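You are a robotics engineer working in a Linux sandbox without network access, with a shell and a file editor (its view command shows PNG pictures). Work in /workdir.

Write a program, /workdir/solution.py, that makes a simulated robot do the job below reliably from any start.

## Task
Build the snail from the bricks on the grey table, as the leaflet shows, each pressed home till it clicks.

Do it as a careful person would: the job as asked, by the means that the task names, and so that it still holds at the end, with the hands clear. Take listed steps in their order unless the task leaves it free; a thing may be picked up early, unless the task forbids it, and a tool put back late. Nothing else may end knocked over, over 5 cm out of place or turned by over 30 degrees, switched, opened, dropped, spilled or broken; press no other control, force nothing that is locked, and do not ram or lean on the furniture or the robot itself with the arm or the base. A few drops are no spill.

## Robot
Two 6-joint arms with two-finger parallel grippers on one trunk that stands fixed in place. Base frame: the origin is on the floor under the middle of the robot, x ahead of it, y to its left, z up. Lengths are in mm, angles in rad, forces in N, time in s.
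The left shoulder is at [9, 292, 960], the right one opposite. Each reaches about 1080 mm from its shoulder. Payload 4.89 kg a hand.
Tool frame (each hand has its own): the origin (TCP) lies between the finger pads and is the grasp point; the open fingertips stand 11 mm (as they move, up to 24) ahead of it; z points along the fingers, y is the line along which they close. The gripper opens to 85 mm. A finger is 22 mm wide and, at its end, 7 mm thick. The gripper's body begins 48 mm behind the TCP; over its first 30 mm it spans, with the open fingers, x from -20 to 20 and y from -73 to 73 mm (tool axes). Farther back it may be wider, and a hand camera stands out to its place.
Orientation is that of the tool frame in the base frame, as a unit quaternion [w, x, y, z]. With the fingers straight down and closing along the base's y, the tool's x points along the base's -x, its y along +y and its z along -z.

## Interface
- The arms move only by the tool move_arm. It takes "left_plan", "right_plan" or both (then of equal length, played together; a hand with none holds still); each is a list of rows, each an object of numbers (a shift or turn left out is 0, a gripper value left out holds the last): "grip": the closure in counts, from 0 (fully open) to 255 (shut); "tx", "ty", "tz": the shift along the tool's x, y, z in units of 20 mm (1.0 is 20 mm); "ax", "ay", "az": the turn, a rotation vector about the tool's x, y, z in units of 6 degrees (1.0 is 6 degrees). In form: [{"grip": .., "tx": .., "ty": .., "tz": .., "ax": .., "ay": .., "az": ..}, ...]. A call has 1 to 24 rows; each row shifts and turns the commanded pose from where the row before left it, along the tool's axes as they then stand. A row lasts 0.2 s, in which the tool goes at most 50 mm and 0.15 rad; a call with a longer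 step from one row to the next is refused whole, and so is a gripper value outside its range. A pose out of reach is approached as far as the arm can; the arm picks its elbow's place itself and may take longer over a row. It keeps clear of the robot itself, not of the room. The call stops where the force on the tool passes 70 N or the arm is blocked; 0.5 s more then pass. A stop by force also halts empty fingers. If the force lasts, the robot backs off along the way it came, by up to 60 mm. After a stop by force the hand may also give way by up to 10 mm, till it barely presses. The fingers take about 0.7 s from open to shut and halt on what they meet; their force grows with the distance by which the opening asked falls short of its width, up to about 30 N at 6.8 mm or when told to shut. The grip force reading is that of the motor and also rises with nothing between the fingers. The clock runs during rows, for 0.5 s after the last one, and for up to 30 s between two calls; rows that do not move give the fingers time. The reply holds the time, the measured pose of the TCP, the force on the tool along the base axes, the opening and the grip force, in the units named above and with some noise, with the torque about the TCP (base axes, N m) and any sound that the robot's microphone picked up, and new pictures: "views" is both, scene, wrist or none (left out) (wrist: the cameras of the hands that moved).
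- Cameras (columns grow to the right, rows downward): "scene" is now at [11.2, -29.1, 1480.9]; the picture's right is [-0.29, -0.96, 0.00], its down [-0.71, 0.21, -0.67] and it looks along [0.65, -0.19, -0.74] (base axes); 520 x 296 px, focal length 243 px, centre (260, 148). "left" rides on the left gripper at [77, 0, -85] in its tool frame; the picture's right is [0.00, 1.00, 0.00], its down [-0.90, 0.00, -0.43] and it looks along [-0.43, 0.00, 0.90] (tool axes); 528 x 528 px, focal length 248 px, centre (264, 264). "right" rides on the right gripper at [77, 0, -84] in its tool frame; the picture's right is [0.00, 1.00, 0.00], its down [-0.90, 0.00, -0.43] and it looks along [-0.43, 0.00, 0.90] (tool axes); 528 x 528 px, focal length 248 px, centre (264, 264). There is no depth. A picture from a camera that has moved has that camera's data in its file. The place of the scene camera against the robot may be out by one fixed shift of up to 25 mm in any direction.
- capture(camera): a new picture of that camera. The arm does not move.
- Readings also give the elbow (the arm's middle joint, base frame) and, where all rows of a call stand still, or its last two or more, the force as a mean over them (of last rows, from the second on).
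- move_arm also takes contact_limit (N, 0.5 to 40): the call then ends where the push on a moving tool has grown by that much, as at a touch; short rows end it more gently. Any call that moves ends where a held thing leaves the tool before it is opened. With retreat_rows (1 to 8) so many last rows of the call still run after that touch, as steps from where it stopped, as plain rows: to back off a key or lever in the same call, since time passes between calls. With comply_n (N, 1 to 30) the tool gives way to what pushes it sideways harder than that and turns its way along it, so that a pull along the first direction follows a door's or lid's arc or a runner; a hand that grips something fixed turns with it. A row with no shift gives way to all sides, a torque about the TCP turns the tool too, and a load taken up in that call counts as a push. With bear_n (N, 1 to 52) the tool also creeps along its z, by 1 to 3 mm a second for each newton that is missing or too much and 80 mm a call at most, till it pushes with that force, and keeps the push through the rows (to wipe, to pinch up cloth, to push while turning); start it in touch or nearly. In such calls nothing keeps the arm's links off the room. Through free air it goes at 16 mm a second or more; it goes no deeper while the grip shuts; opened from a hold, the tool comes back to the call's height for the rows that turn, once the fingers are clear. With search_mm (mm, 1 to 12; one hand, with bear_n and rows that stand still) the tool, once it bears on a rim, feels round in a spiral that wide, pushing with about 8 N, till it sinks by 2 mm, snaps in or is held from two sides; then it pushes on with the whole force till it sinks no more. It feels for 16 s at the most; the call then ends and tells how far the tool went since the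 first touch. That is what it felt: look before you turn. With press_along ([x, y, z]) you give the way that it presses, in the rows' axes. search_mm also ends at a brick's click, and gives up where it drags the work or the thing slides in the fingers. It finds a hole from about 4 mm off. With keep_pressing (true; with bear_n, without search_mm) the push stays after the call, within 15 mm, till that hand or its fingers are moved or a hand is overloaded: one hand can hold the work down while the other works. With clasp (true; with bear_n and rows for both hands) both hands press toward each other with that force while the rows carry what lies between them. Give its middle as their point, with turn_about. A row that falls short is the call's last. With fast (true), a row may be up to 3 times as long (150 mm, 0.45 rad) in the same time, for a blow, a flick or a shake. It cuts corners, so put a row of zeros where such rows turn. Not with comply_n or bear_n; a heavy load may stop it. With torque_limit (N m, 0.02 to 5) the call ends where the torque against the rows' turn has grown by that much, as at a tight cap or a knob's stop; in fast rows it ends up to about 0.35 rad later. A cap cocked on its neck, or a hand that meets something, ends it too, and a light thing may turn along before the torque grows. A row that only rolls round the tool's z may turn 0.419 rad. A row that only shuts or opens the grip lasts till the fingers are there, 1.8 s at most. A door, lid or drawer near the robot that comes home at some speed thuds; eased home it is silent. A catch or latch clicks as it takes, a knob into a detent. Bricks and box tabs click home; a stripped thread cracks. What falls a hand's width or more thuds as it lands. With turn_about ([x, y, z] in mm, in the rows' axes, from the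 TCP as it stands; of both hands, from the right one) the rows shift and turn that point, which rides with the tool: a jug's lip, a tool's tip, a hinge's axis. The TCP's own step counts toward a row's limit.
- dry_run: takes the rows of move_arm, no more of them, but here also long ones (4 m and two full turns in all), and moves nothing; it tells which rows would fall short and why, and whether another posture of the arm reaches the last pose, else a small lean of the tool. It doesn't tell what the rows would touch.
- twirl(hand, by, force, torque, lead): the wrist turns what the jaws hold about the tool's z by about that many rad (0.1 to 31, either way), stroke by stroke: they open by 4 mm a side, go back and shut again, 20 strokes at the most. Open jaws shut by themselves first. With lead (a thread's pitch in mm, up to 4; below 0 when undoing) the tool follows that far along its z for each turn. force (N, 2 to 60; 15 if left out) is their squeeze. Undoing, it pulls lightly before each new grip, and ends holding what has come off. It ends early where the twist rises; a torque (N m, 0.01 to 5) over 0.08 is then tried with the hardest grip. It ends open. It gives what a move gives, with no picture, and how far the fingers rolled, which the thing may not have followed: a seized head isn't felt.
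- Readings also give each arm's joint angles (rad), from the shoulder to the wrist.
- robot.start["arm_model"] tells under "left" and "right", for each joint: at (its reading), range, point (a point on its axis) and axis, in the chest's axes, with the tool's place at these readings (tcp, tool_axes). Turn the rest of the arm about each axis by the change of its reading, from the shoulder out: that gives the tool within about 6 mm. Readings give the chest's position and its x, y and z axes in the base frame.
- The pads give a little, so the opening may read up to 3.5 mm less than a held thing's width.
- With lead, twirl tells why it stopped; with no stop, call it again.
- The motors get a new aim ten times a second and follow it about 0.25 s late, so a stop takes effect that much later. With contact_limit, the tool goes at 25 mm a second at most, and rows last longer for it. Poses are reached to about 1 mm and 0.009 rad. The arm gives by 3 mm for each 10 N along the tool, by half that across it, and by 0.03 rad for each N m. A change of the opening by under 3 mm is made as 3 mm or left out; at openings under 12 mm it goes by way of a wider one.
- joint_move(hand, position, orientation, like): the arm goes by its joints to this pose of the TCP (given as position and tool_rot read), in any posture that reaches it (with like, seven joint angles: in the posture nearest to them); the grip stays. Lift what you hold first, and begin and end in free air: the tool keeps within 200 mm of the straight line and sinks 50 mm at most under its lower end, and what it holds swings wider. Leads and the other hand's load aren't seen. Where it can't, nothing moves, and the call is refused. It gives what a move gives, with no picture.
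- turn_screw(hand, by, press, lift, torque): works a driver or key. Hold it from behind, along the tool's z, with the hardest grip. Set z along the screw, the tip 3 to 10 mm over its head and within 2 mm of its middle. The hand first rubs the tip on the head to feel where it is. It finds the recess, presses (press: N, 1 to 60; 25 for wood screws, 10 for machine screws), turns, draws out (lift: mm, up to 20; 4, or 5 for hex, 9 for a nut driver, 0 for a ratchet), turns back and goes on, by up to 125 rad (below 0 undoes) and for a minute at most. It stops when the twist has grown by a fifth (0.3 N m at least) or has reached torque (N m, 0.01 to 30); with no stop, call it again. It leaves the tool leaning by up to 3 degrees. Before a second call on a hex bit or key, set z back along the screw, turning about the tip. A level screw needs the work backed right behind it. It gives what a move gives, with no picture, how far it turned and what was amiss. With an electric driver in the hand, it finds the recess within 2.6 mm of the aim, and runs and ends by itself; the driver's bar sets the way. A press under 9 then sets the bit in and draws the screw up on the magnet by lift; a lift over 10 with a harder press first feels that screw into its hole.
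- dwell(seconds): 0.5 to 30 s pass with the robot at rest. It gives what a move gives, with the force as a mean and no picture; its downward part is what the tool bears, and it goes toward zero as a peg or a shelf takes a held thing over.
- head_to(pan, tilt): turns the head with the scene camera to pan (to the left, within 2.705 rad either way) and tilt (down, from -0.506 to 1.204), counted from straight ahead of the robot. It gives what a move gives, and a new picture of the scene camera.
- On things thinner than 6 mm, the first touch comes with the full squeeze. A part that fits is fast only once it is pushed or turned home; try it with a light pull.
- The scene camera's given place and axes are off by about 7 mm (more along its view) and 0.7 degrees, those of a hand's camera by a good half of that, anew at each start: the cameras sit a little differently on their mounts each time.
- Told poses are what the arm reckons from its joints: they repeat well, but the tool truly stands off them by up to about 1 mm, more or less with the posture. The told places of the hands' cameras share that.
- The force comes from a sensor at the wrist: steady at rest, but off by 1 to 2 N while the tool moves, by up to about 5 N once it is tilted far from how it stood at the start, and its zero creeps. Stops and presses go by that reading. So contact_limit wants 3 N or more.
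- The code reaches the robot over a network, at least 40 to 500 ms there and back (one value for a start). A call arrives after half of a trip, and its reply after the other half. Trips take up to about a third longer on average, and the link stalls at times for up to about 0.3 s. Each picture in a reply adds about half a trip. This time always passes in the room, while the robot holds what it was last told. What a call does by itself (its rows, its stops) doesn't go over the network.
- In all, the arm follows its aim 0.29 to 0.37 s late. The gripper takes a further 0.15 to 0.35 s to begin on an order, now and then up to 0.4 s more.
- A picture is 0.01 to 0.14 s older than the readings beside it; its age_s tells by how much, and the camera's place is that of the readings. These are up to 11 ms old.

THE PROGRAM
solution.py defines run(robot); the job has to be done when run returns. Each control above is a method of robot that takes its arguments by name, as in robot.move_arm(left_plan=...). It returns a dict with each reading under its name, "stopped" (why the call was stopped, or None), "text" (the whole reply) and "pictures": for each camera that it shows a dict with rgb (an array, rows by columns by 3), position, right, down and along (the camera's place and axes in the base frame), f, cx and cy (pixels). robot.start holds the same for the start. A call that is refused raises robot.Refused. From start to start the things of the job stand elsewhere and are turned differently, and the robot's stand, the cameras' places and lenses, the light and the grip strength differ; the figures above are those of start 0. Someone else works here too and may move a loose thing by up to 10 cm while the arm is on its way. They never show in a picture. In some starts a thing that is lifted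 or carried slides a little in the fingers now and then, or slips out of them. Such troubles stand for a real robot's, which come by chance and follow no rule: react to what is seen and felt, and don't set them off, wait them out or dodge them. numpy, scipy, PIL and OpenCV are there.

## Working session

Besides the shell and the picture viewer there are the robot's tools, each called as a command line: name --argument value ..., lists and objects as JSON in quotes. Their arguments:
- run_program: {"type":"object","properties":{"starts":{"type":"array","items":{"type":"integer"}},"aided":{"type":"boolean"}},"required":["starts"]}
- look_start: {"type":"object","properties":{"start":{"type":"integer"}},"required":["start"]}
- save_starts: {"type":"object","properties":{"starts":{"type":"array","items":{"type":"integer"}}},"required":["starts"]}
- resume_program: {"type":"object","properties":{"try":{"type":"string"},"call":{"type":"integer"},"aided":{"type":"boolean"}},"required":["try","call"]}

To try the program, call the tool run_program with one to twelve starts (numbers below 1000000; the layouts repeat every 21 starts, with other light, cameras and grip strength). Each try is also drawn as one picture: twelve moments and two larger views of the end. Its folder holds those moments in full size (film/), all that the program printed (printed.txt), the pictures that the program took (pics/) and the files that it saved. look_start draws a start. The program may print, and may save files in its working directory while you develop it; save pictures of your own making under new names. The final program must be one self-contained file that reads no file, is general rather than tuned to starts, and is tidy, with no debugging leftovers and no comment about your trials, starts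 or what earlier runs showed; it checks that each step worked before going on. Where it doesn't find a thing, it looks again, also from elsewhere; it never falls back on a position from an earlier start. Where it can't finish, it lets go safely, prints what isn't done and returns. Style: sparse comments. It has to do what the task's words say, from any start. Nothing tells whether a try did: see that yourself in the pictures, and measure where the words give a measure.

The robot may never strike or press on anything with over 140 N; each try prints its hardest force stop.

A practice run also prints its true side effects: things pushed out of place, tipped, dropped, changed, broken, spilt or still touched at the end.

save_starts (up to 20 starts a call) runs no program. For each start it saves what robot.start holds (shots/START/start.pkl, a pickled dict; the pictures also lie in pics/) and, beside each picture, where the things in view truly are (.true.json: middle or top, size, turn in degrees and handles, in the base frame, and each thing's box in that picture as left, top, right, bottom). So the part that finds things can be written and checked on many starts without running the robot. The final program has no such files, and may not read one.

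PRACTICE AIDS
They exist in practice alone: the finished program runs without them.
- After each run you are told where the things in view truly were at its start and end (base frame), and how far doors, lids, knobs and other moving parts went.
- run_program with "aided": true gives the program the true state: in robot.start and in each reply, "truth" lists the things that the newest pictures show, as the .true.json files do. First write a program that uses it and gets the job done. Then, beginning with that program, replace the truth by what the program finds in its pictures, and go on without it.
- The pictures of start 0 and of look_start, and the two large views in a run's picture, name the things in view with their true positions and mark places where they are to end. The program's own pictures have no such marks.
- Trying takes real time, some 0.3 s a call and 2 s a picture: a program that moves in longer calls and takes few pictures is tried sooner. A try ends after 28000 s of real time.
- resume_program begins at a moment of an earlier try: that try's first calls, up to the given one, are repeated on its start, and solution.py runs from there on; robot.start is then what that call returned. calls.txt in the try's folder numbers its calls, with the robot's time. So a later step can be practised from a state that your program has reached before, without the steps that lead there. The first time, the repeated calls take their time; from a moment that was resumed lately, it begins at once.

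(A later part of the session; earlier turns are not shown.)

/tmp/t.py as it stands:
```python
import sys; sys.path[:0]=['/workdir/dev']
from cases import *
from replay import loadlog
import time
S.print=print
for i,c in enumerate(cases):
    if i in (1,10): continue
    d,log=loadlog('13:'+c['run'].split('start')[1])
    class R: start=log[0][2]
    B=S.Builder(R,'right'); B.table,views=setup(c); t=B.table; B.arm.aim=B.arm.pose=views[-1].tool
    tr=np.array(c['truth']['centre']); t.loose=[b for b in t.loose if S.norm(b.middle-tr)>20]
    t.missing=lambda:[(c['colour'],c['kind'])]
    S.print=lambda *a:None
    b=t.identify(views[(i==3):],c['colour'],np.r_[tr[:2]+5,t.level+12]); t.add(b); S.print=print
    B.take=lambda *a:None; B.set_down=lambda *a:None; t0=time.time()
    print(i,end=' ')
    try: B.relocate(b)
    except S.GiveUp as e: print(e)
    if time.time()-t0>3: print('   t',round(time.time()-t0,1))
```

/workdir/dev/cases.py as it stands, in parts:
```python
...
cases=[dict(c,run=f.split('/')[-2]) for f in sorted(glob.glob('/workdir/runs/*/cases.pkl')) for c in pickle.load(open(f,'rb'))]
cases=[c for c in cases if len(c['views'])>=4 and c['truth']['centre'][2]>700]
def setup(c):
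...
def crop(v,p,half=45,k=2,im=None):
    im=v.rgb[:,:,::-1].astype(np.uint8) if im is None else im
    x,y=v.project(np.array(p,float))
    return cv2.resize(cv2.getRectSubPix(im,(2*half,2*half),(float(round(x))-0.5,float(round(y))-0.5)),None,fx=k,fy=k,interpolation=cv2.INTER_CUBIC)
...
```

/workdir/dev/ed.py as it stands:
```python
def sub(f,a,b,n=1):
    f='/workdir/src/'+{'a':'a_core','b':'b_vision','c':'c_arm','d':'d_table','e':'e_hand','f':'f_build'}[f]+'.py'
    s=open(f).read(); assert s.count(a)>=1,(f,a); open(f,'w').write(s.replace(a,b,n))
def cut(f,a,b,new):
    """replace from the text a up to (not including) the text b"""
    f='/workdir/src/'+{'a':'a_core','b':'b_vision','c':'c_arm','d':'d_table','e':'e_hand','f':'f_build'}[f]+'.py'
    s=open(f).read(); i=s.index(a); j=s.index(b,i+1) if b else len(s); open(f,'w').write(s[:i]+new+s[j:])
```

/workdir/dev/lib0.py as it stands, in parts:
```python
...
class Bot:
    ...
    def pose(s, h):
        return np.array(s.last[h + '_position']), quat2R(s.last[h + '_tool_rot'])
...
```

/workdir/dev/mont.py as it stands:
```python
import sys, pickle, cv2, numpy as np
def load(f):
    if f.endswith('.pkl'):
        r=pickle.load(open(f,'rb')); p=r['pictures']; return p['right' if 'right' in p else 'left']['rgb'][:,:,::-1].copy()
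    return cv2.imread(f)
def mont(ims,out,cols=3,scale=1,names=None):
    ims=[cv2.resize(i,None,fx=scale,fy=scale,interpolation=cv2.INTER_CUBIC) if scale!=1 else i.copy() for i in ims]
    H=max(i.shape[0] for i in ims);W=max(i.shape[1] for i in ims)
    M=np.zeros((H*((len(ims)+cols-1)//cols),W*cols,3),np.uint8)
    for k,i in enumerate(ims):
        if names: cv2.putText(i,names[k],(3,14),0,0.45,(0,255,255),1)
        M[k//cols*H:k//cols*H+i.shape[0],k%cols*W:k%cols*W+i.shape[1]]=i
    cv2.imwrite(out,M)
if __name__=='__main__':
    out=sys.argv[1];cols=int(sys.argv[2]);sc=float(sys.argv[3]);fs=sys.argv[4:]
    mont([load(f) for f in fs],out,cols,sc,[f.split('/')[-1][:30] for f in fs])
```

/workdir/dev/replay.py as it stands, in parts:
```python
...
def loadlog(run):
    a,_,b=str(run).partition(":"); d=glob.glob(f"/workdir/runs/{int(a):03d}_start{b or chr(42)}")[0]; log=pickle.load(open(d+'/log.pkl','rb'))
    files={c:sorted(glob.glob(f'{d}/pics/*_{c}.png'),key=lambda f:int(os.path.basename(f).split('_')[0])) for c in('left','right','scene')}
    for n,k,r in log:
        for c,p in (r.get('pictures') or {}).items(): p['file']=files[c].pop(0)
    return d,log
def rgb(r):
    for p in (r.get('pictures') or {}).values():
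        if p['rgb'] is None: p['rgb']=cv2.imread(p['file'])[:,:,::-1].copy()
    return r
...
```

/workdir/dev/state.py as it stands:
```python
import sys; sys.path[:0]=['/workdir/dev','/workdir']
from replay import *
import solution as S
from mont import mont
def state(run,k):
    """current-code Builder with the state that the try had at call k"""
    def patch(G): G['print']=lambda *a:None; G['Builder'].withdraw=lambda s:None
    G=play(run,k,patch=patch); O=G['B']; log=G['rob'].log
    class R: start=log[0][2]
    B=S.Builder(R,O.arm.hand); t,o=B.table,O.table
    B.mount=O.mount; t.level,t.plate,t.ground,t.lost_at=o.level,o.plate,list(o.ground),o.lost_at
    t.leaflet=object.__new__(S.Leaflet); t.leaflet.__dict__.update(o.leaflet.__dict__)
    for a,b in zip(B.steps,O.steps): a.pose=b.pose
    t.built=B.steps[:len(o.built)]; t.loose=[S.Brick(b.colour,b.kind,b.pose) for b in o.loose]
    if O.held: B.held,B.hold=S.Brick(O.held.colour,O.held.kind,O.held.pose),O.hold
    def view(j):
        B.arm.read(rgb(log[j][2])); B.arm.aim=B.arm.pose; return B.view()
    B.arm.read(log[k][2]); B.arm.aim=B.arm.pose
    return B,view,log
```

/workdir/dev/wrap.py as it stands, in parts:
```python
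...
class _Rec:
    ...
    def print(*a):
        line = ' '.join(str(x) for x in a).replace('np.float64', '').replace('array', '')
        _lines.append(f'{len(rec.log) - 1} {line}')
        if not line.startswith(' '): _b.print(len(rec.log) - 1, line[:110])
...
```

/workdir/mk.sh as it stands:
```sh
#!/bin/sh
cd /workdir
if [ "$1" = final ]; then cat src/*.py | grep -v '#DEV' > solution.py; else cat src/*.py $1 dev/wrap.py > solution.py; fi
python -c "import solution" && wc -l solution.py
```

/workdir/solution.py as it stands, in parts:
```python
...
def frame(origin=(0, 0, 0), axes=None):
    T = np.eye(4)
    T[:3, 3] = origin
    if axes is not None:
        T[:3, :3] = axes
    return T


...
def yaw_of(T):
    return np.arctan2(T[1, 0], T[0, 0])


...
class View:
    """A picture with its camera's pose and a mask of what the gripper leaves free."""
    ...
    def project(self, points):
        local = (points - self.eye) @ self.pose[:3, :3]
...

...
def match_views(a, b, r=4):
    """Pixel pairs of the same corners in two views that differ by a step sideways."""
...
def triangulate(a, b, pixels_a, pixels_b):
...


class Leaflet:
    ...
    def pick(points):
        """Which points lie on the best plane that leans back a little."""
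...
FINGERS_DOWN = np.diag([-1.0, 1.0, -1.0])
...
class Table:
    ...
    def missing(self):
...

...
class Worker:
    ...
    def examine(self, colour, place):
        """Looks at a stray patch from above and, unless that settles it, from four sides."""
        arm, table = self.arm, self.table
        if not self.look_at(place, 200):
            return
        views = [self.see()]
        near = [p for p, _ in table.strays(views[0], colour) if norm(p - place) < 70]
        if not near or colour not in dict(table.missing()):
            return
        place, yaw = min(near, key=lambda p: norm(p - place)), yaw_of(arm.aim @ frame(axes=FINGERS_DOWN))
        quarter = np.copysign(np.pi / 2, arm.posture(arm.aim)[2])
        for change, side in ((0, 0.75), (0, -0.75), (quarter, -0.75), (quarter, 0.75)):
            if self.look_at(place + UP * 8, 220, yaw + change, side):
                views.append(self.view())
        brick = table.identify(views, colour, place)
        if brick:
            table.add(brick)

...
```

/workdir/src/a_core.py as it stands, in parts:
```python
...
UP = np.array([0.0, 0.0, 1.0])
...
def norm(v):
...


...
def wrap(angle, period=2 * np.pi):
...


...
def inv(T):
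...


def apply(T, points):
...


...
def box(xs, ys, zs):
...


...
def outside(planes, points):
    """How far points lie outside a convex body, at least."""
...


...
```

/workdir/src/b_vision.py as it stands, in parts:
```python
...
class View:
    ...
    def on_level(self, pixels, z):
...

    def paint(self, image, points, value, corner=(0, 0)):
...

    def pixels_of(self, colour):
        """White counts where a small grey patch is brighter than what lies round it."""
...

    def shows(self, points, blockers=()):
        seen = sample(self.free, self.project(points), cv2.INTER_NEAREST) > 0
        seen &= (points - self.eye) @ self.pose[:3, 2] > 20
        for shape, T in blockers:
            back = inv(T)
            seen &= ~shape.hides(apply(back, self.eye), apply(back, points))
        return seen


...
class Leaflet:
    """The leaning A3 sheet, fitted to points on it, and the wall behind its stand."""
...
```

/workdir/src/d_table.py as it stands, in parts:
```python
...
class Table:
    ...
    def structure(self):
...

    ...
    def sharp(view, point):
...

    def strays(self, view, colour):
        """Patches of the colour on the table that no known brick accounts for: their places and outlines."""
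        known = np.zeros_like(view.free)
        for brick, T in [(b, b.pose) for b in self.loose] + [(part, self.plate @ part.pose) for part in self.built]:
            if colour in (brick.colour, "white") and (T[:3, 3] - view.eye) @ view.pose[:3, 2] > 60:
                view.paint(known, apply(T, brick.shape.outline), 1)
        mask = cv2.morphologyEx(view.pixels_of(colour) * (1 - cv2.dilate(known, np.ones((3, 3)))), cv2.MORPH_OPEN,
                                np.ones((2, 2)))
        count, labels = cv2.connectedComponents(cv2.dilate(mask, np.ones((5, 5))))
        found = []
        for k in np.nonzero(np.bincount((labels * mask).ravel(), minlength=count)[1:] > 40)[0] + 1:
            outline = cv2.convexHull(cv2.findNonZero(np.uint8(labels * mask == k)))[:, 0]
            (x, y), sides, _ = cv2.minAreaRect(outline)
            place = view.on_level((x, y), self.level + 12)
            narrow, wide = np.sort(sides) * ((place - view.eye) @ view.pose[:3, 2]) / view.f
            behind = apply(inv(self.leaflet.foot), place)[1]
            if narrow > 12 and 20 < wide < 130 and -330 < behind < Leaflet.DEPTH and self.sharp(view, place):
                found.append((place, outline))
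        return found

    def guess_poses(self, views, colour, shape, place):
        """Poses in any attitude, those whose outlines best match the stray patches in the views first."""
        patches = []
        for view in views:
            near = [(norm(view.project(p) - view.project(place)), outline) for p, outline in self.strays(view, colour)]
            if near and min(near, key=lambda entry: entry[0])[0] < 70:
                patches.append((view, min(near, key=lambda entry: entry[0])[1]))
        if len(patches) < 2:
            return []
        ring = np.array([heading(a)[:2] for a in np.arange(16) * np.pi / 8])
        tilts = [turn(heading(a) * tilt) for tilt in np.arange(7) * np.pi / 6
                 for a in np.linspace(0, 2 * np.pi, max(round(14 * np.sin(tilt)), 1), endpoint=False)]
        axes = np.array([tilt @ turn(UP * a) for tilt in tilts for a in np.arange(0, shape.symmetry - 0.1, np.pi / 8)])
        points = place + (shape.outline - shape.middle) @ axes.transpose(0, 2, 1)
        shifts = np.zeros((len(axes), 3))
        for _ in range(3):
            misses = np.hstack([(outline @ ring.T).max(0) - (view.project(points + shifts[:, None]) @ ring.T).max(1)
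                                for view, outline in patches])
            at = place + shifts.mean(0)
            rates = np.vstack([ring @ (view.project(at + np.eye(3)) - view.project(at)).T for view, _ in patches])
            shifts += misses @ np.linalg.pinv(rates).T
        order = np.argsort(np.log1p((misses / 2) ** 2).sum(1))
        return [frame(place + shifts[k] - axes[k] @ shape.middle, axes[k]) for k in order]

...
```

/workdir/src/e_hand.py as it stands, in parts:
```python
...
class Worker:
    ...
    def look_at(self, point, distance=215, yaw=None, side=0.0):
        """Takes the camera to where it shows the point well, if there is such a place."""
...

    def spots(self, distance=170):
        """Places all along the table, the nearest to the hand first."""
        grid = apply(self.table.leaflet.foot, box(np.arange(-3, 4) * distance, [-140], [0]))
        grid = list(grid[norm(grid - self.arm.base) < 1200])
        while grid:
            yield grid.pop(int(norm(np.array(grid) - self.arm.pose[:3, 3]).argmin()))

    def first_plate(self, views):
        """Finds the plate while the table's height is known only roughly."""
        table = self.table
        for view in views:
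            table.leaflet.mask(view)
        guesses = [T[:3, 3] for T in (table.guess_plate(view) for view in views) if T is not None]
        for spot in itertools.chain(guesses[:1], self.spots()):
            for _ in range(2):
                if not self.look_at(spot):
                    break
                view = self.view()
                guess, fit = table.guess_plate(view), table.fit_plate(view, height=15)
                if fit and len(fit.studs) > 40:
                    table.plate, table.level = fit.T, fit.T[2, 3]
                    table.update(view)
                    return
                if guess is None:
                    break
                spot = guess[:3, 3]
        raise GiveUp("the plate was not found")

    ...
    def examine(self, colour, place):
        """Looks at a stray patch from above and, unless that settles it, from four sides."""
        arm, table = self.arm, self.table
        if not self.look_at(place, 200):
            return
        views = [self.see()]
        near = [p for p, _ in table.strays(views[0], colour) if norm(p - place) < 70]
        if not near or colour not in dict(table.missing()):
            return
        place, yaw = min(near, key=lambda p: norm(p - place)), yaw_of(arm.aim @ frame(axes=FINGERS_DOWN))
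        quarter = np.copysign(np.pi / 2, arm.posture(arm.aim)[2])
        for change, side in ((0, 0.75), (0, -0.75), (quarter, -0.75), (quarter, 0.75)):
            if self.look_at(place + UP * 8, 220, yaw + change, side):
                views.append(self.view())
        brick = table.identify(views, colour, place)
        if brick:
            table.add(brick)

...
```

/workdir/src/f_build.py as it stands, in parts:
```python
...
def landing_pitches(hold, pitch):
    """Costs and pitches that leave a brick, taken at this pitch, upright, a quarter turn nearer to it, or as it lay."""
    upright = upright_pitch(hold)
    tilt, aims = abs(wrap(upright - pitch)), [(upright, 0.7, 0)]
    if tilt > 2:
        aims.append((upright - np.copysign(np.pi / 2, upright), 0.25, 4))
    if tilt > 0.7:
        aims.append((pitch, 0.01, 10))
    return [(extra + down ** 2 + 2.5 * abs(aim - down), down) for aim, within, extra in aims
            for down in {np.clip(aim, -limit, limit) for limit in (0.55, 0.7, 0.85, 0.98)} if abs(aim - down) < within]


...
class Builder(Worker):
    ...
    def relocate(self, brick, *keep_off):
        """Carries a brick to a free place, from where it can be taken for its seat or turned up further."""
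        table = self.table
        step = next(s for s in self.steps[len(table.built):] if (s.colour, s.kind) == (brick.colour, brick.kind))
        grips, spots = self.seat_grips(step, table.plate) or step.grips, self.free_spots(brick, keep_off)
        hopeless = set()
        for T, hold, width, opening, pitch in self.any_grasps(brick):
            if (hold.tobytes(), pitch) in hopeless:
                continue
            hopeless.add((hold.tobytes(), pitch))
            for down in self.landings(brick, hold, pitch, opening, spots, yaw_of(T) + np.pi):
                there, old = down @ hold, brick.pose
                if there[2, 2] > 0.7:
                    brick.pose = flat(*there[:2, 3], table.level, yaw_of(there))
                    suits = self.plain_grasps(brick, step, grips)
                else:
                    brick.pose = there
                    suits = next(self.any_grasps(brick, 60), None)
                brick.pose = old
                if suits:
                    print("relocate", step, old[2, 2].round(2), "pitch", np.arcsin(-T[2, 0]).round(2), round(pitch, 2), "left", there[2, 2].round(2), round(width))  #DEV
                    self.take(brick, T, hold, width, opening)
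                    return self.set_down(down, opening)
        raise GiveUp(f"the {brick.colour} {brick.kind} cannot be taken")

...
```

```bash
cd /workdir && cp -r src /tmp/src_before && python - <<'E'
import sys; sys.path.insert(0,'dev')
from ed import *
cut('d','    def strays(self','    def guess_poses','''    def resting_place(self, view, pixel):
        """Where the middle of a brick that shows at the pixel would lie, on the snail or beside it."""
        points = np.array([view.on_level(pixel, self.level + z) for z in range(100, 11, -4)])
        borne = np.arange(len(points)) == len(points) - 1
        for shape, T in self.structure():
            borne |= outside(shape.bounds, apply(inv(T), points - UP * 10)) < 0
        return points[borne.argmax()]

    def strays(self, view, colour, crisp=0.06):
        """Patches of the colour that no known brick accounts for: their places and outlines."""
        known = np.zeros_like(view.free)
        for brick, T in [(b, b.pose) for b in self.loose] + [(part, self.plate @ part.pose) for part in self.built]:
            if colour in (brick.colour, "white") and (T[:3, 3] - view.eye) @ view.pose[:3, 2] > 60:
                view.paint(known, apply(T, brick.shape.outline), 1)
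        mask = view.pixels_of(colour) * (1 - cv2.dilate(known, np.ones((3, 3))))
        mask = cv2.morphologyEx(mask, cv2.MORPH_OPEN, np.ones((2, 2) if colour == "white" else (5, 5)))
        count, labels = cv2.connectedComponents(cv2.dilate(mask, np.ones((5, 5))))
        found = []
        for k in np.nonzero(np.bincount((labels * mask).ravel(), minlength=count)[1:] > 40)[0] + 1:
            outline = cv2.convexHull(cv2.findNonZero(np.uint8(labels * mask == k)))[:, 0]
            middle, sides, _ = cv2.minAreaRect(outline)
            place = self.resting_place(view, middle)
            narrow, wide = np.sort(sides) * ((place - view.eye) @ view.pose[:3, 2]) / view.f
            behind = apply(inv(self.leaflet.foot), place)[1]
            if (narrow > 12 and 20 < wide < 130 and -330 < behind < Leaflet.DEPTH and self.sharp(view, place)
                    and (colour != "white" or view.crispness(outline) > crisp)):
                found.append((place, outline))
        return found

''')
sub('d','for p, outline in self.strays(view, colour)]\n','for p, outline in\n                    self.strays(view, colour, 0.03)]\n')
sub('b','    def shows(self','''    def crispness(self, outline):
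        """How steeply the brightness changes within an outline, which tells a white thing from glare."""
        inside = cv2.dilate(cv2.fillConvexPoly(np.zeros_like(self.free), outline, 1), np.ones((5, 5)))
        inside = inside & self.free & (cv2.dilate(self.colour, np.ones((5, 5))) == 0)
        slope = np.hypot(*(cv2.Sobel(self.bright, -1, dx, 1 - dx) for dx in (0, 1))) / 8
        return np.quantile(slope[inside > 0], 0.85) if inside.any() else 0.0

    def shows(self''')
cut('e','    def spots(self','    def first_plate','''    def spots(self, distance=170):
        """Places all along the table and then beside the leaflet, the nearest to the hand first."""
        for steps, behind in ((np.arange(-3, 4), -140), (np.array([-3, -2, 2, 3]), -10)):
            grid = apply(self.table.leaflet.foot, box(steps * distance, [behind], [0]))
            grid = list(grid[norm(grid - self.arm.base) < 1200])
            while grid:
                yield grid.pop(int(norm(np.array(grid) - self.arm.pose[:3, 3]).argmin()))

''')
sub('e','self.look_at(place + UP * 8, 220,','self.look_at(place + UP * 8, 230,')
sub('f','''    tilt, aims = abs(wrap(upright - pitch)), [(upright, 0.7, 0)]
    if tilt > 2:''','''    tilt = abs(wrap(upright - pitch))
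    aims = [(upright, 0.85 if 2 < tilt < 2.7 else 0.7, 0)]
    if tilt > 2.7:''')
E
./mk.sh && cd dev && python idt.py && python /tmp/t.py
```

```text
1634 solution.py
   identify blue 1.06 ('slope', array([ 809.04, -181.61,  751.8 ]), np.float64(1.0))
0 blue slope strays 1 1 t 1.4 err [ 0.04  0.39 -0.2 ] tilt 1/0
   identify yellow 1.18 ('2x3', array([ 759.46, -321.35,  758.07]), np.float64(1.0))
1 yellow 2x3 strays 2 1 t 1.7 err [0.46 0.65 0.07] tilt 0/0
   identify white 0.88 ('round', array([ 644.33, -273.58,  750.97]), np.float64(-1.0))
2 white round strays 0 0 t 6.7 err [-0.67  1.42 -1.03] tilt 179/180
   identify blue 1.01 ('slope', array([1087.44, -506.97,  755.44]), np.float64(0.02))
3 blue slope strays 0 0 t 1.1 err [-0.56  1.03 -0.56] tilt 89/90
   identify blue 1.12 ('slope', array([ 839.89, -280.94,  751.42]), np.float64(1.0))
4 blue slope strays 1 1 t 1.5 err [-0.11  1.06 -0.58] tilt 0/0
   identify yellow 1.14 ('2x3', array([695.53, -33.31, 763.31]), np.float64(0.01))
5 yellow 2x3 strays 1 1 t 1.3 err [-0.47  0.69 -0.69] tilt 89/90
   identify pink 0.99 ('2x2', array([ 773.14, -335.5 ,  751.38]), np.float64(-1.0))
6 pink 2x2 strays 1 1 t 1.5 err [-0.86  0.5  -0.62] tilt 180/180
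   identify white 1.08 ('round', array([ 844.3 , -404.63,  754.47]), np.float64(0.01))
7 white round strays 1 1 t 6.9 err [-0.7   1.37 -1.53] tilt 89/90
   identify blue 0.98 ('slope', array([ 713.6 , -310.25,  745.7 ]), np.float64(-0.75))
8 blue slope strays 1 1 t 1.5 err [-0.4   1.75 -0.3 ] tilt 139/140
   identify blue 0.95 ('slope', array([ 646.03, -227.17,  745.68]), np.float64(-0.75))
9 blue slope strays 2 1 t 1.5 err [-0.97  1.83 -0.32] tilt 139/140
   identify yellow 1.22 ('2x3', array([ 851.81, -323.91,  757.08]), np.float64(1.0))
10 yellow 2x3 strays 2 1 t 1.6 err [-0.19  2.09 -0.92] tilt 0/0
   identify pink 1.13 ('2x2', array([ 628.18, -258.13,  755.05]), np.float64(0.01))
11 pink 2x2 strays 1 1 t 1.1 err [-0.82  1.87 -0.95] tilt 89/90
   identify white 0.93 ('round', array([ 503.85, -107.07,  755.73]), np.float64(0.01))
12 white round strays 1 1 t 6.8 err [-0.15 -0.07 -0.27] tilt 89/90
   identify blue 1.14 ('slope', array([ 666.77, -237.2 ,  755.6 ]), np.float64(-0.01))
13 blue slope strays 1 1 t 1.4 err [-0.23 -0.2  -0.4 ] tilt 91/90
   identify blue 1.18 ('slope', array([ 523.81, -224.37,  751.68]), np.float64(1.0))
14 blue slope strays 1 1 t 1.6 err [-0.19 -0.37 -0.32] tilt 1/0
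   identify yellow 1.16 ('2x3', array([ 656.67, -303.53,  751.52]), np.float64(1.0))
15 yellow 2x3 strays 1 1 t 1.7 err [-0.33 -0.53 -0.48] tilt 0/0
   identify pink 1.14 ('2x2', array([ 782.62, -319.31,  800.48]), np.float64(1.0))
16 pink 2x2 strays 1 1 t 1.4 err [-0.38 -0.31 -0.52] tilt 0/0
   identify red 1.16 ('2x2', array([ 697.98, -339.63,  755.33]), np.float64(0.01))
17 red 2x2 strays 1 1 t 1.2 err [-0.02  0.37 -0.67] tilt 89/90
   identify white 0.91 ('round', array([ 608.23, -241.79,  755.58]), np.float64(0.03))
18 white round strays 2 1 t 6.7 err [ 1.23  0.21 -0.42] tilt 88/90
   identify blue 1.16 ('slope', array([ 677.26, -251.07,  751.33]), np.float64(1.0))
19 blue slope strays 1 1 t 1.5 err [ 1.26 -0.07 -0.67] tilt 0/0
   identify blue 1.16 ('slope', array([ 711.65, -277.48,  755.77]), np.float64(0.96))
20 blue slope strays 1 1 t 1.5 err [ 0.65 -0.48  0.77] tilt 16/16
   identify pink 0.95 ('2x2', array([ 546.3 , -121.25,  751.54]), np.float64(-0.99))
21 pink 2x2 strays 1 1 t 1.4 err [ 0.3  -0.25 -0.46] tilt 173/180
0 relocate blue slope 1.0 pitch 0.28 0.27 left 1.0 31
2 relocate white round -1.0 pitch -0.7 0.86 left -0.0 32
3 relocate blue slope 0.02 pitch -0.7 -0.7 left 0.02 31
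4 relocate blue slope 1.0 pitch -0.0 0.0 left 1.0 31
5 relocate yellow 2x3 0.01 pitch -0.7 0.86 left 1.0 31
6 relocate pink 2x2 -1.0 pitch -0.7 0.87 left 0.0 31
7 relocate white round 0.01 pitch -0.56 0.85 left 0.99 32
8 relocate blue slope -0.75 pitch -0.7 0.98 left 0.74 31
9 relocate blue slope -0.75 pitch -0.7 0.98 left 0.74 31
11 relocate pink 2x2 0.01 pitch -0.7 0.86 left 1.0 31
12 relocate white round 0.01 pitch -0.7 0.86 left 1.0 32
13 relocate blue slope -0.01 pitch -0.56 0.85 left 0.99 31
14 relocate blue slope 1.0 pitch -0.0 0.01 left 1.0 31
15 relocate yellow 2x3 1.0 pitch -0.0 0.0 left 1.0 31
16 relocate pink 2x2 1.0 pitch -0.0 0.0 left 1.0 31
17 relocate red 2x2 0.02 pitch -0.7 0.86 left 1.0 31
18 relocate white round 0.03 pitch -0.7 0.84 left 1.0 32
19 relocate blue slope 1.0 pitch -0.0 -0.0 left 1.0 31
20 relocate blue slope 0.96 pitch -0.28 0.0 left 1.0 31
21 relocate pink 2x2 -0.99 pitch -0.7 0.73 left 0.0 31
```

```bash
cd /workdir && sed -i 's/if there\[2, 2\] > 0.7:/if there[2, 2] > 0.6:/' src/f_build.py && ./mk.sh && cd dev && cat > /tmp/u.py <<'E'
import sys; sys.path[:0]=['/workdir/dev']
from cases import *
ims=[];names=[]
for i in (2,7,12,18):
    c=cases[i]; t,views=setup(c); tr=np.array(c['truth']['centre']); t.loose=[b for b in t.loose if S.norm(b.middle-tr)>20]
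    for v in views:
        st=t.strays(v,'white',0)
        print(i,[(round(S.norm(p-tr)),round(v.crispness(o),3)) for p,o in st])
        im=v.rgb[:,:,::-1].astype(np.uint8).copy()
        for p,o in st: cv2.polylines(im,[o],True,(0,255,0))
        ims.append(crop(v,tr,48,2,im)); names.append(str(i))
mont(ims,'/workdir/pics/m1.png',5,1,names)
E
python /tmp/u.py; cat > /tmp/v.py <<'E'
import sys; sys.path[:0]=['/workdir/dev']
from state import *
for run,k0,k1,col in (('14:37',237,256,'yellow'),('14:39',238,248,'red')):
    B,view,log=state(run,k0+1); t=B.table
    for j in range(k0+1,k1):
        if log[j][2].get('pictures'):
            v=view(j); print(run,j,[p for p,o in t.strays(v,col)])
    print([ (x['name'],x.get('centre')) for x in log[k1][2].get('truth',[]) if col in x['name']] )
E
python /tmp/v.py
```

```text
1634 solution.py
2 [(119, np.float32(0.023)), (57, np.float32(0.026)), (77, np.float32(0.022))]
2 [(9, np.float32(0.205)), (200, np.float32(0.021)), (355, np.float32(0.316)), (213, np.float32(0.019))]
2 [(223, np.float32(0.064)), (51, np.float32(0.028)), (11, np.float32(0.218)), (111, np.float32(0.037)), (123, np.float32(0.016))]
2 [(6, np.float32(0.172)), (56, np.float32(0.019)), (84, np.float32(0.026)), (168, np.float32(0.023))]
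2 [(160, np.float32(0.033)), (11, np.float32(0.128))]
7 [(6, np.float32(0.128)), (65, np.float32(0.016)), (248, np.float32(0.016))]
7 [(67, np.float32(0.01)), (60, np.float32(0.021)), (15, np.float32(0.084)), (121, np.float32(0.01)), (136, np.float32(0.011)), (262, np.float32(0.02))]
7 [(49, np.float32(0.308)), (29, np.float32(0.054)), (84, np.float32(0.01)), (236, np.float32(0.013)), (147, np.float32(0.02))]
7 [(38, np.float32(0.036)), (13, np.float32(0.095)), (100, np.float32(0.031)), (239, np.float32(0.019))]
7 [(58, np.float32(0.019)), (127, np.float32(0.016)), (10, np.float32(0.09)), (138, np.float32(0.009))]
12 [(86, np.float32(0.013)), (5, np.float32(0.115))]
12 [(123, np.float32(0.062)), (99, np.float32(0.013)), (9, np.float32(0.089)), (68, np.float32(0.018)), (240, np.float32(0.018)), (186, np.float32(0.009))]
12 [(13, np.float32(0.097)), (240, np.float32(0.053)), (215, np.float32(0.012))]
12 [(10, np.float32(0.075)), (95, np.float32(0.012)), (134, np.float32(0.009)), (322, np.float32(0.034)), (294, np.float32(0.043)), (232, np.float32(0.016))]
12 [(13, np.float32(0.101))]
18 [(159, np.float32(0.013)), (90, np.float32(0.029)), (69, np.float32(0.026)), (80, np.float32(0.009)), (7, np.float32(0.094)), (162, np.float32(0.065))]
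18 [(137, np.float32(0.032)), (100, np.float32(0.021)), (112, np.float32(0.028)), (46, np.float32(0.028)), (17, np.float32(0.05)), (146, np.float32(0.008)), (54, np.float32(0.016)), (97, np.float32(0.037))]
18 [(167, np.float32(0.027)), (13, np.float32(0.061)), (137, np.float32(0.015)), (108, np.float32(0.064)), (212, np.float32(0.164)), (282, np.float32(0.045))]
18 [(15, np.float32(0.118)), (233, np.float32(0.03)), (153, np.float32(0.028)), (304, np.float32(0.017)), (108, np.float32(0.01)), (161, np.float32(0.014)), (224, np.float32(0.02)), (181, np.float32(0.01))]
18 [(116, np.float32(0.025)), (83, np.float32(0.026)), (96, np.float32(0.013)), (9, np.float32(0.079)), (181, np.float32(0.022)), (76, np.float32(0.012)), (125, np.float32(0.035)), (202, np.float32(0.166)), (206, np.float32(0.036))]
14:37 239 [array([ 638.55, -364.42,  751.83])]
14:37 240 [array([ 638.64, -361.82,  751.83])]
14:37 241 [array([ 638.39, -360.98,  751.83])]
14:37 242 []
14:37 243 []
14:37 244 []
14:37 245 [array([ 638.18, -362.57,  751.83])]
14:37 246 []
14:37 247 []
14:37 248 []
14:37 249 [array([ 638.68, -362.03,  751.83])]
14:37 250 [array([ 638.66, -361.04,  751.83])]
14:37 251 [array([ 638.22, -365.13,  751.83])]
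14:37 252 []
14:37 253 []
14:37 254 [array([ 636.01, -360.03,  751.83])]
14:37 255 [array([ 642.04, -344.79,  751.83])]
[('yellow two-by-two sloped brick', [691.0, -244.0, 758.0]), ('yellow two-by-four brick', [722.0, -280.0, 758.0]), ('yellow two-by-three brick', [759.0, -322.0, 758.0]), ('yellow two-by-two brick', [764.0, -328.0, 777.0]), ('yellow two-by-three brick', [640.0, -361.0, 752.0])]
14:39 240 [array([ 834.82, -345.65,  795.56])]
14:39 241 [array([ 835.92, -346.35,  795.56])]
14:39 242 [array([ 836.81, -345.79,  795.56])]
14:39 243 [array([ 833.33, -338.69,  795.56])]
14:39 244 [array([ 842.17, -355.77,  795.56])]
14:39 245 [array([ 843.66, -350.38,  795.56])]
14:39 246 [array([ 833.13, -350.07,  791.56])]
14:39 247 [array([ 841.31, -346.81,  795.56])]
[('red two-by-two brick', [838.0, -345.0, 801.0])]
```

View /workdir/pics/m1.png

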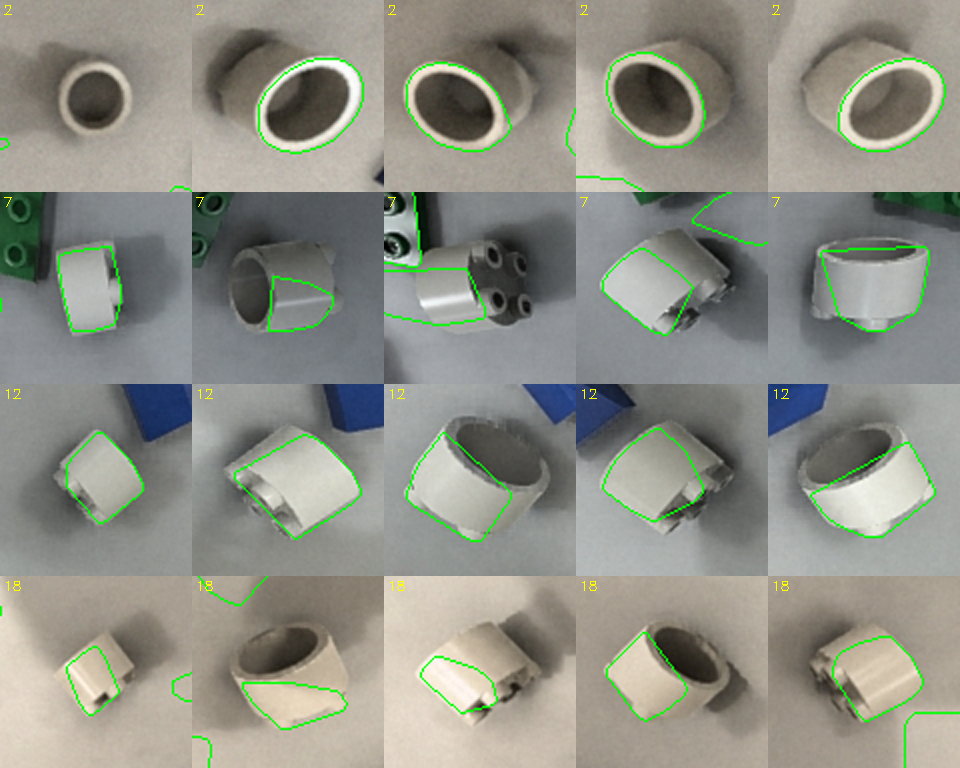

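```bash
cd /workdir && python - <<'E'
import sys; sys.path.insert(0,'dev')
from ed import *
sub('e','''        if not near or colour not in dict(table.missing()):
            return
        place, yaw = min(near, key=lambda p: norm(p - place)), yaw_of(arm.aim @ frame(axes=FINGERS_DOWN))
''','''        if not (near or colour == "white") or colour not in dict(table.missing()):
            return
        place = min(near, key=lambda p: norm(p - place), default=place)
        yaw = yaw_of(arm.aim @ frame(axes=FINGERS_DOWN))
''')
E
./mk.sh; cat > /tmp/w.py <<'E'
import sys; sys.path[:0]=['/workdir/dev']
from replay import *
from mont import mont
import solution as S
runs=['11:0','11:1','12:2','12:3','10:4','12:5','13:6','12:7','12:8','12:9','12:10','12:11','12:12','12:13','12:14','12:15','13:16','13:17','13:18','13:19']
ims=[]
for r in runs:
    d,log=loadlog(r)
    ks=[k for k in range(1,len(log)) if log[k][2].get('pictures')][:2]
    vs=[]
    for k in ks:
        rep=rgb(log[k][2]); h=list(rep['pictures'])[-1]; vs.append(S.View(rep['pictures'][h]))
    px=S.match_views(*vs); p,near=S.triangulate(*vs,*px); p=p[near]; s=S.Leaflet.pick(p)
    try:
        L=S.Leaflet(p[s],740)
        xs,ys=np.arange(-215,215,1.3),np.arange(300,0,-1.3)
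        P=S.apply(L.face,np.stack(np.broadcast_arrays(xs[None],ys[:,None],0.),-1))
        im=cv2.remap(vs[0].rgb,vs[0].project(P).astype(np.float32),None,cv2.INTER_CUBIC).clip(0,255).astype(np.uint8)[:,:,::-1]
    except Exception as e: im=np.zeros((231,331,3),np.uint8)
    ims.append(np.ascontiguousarray(im))
mont(ims,'/workdir/pics/m1.png',4,1,runs)
E
python /tmp/w.py
```

```text
1635 solution.py
```

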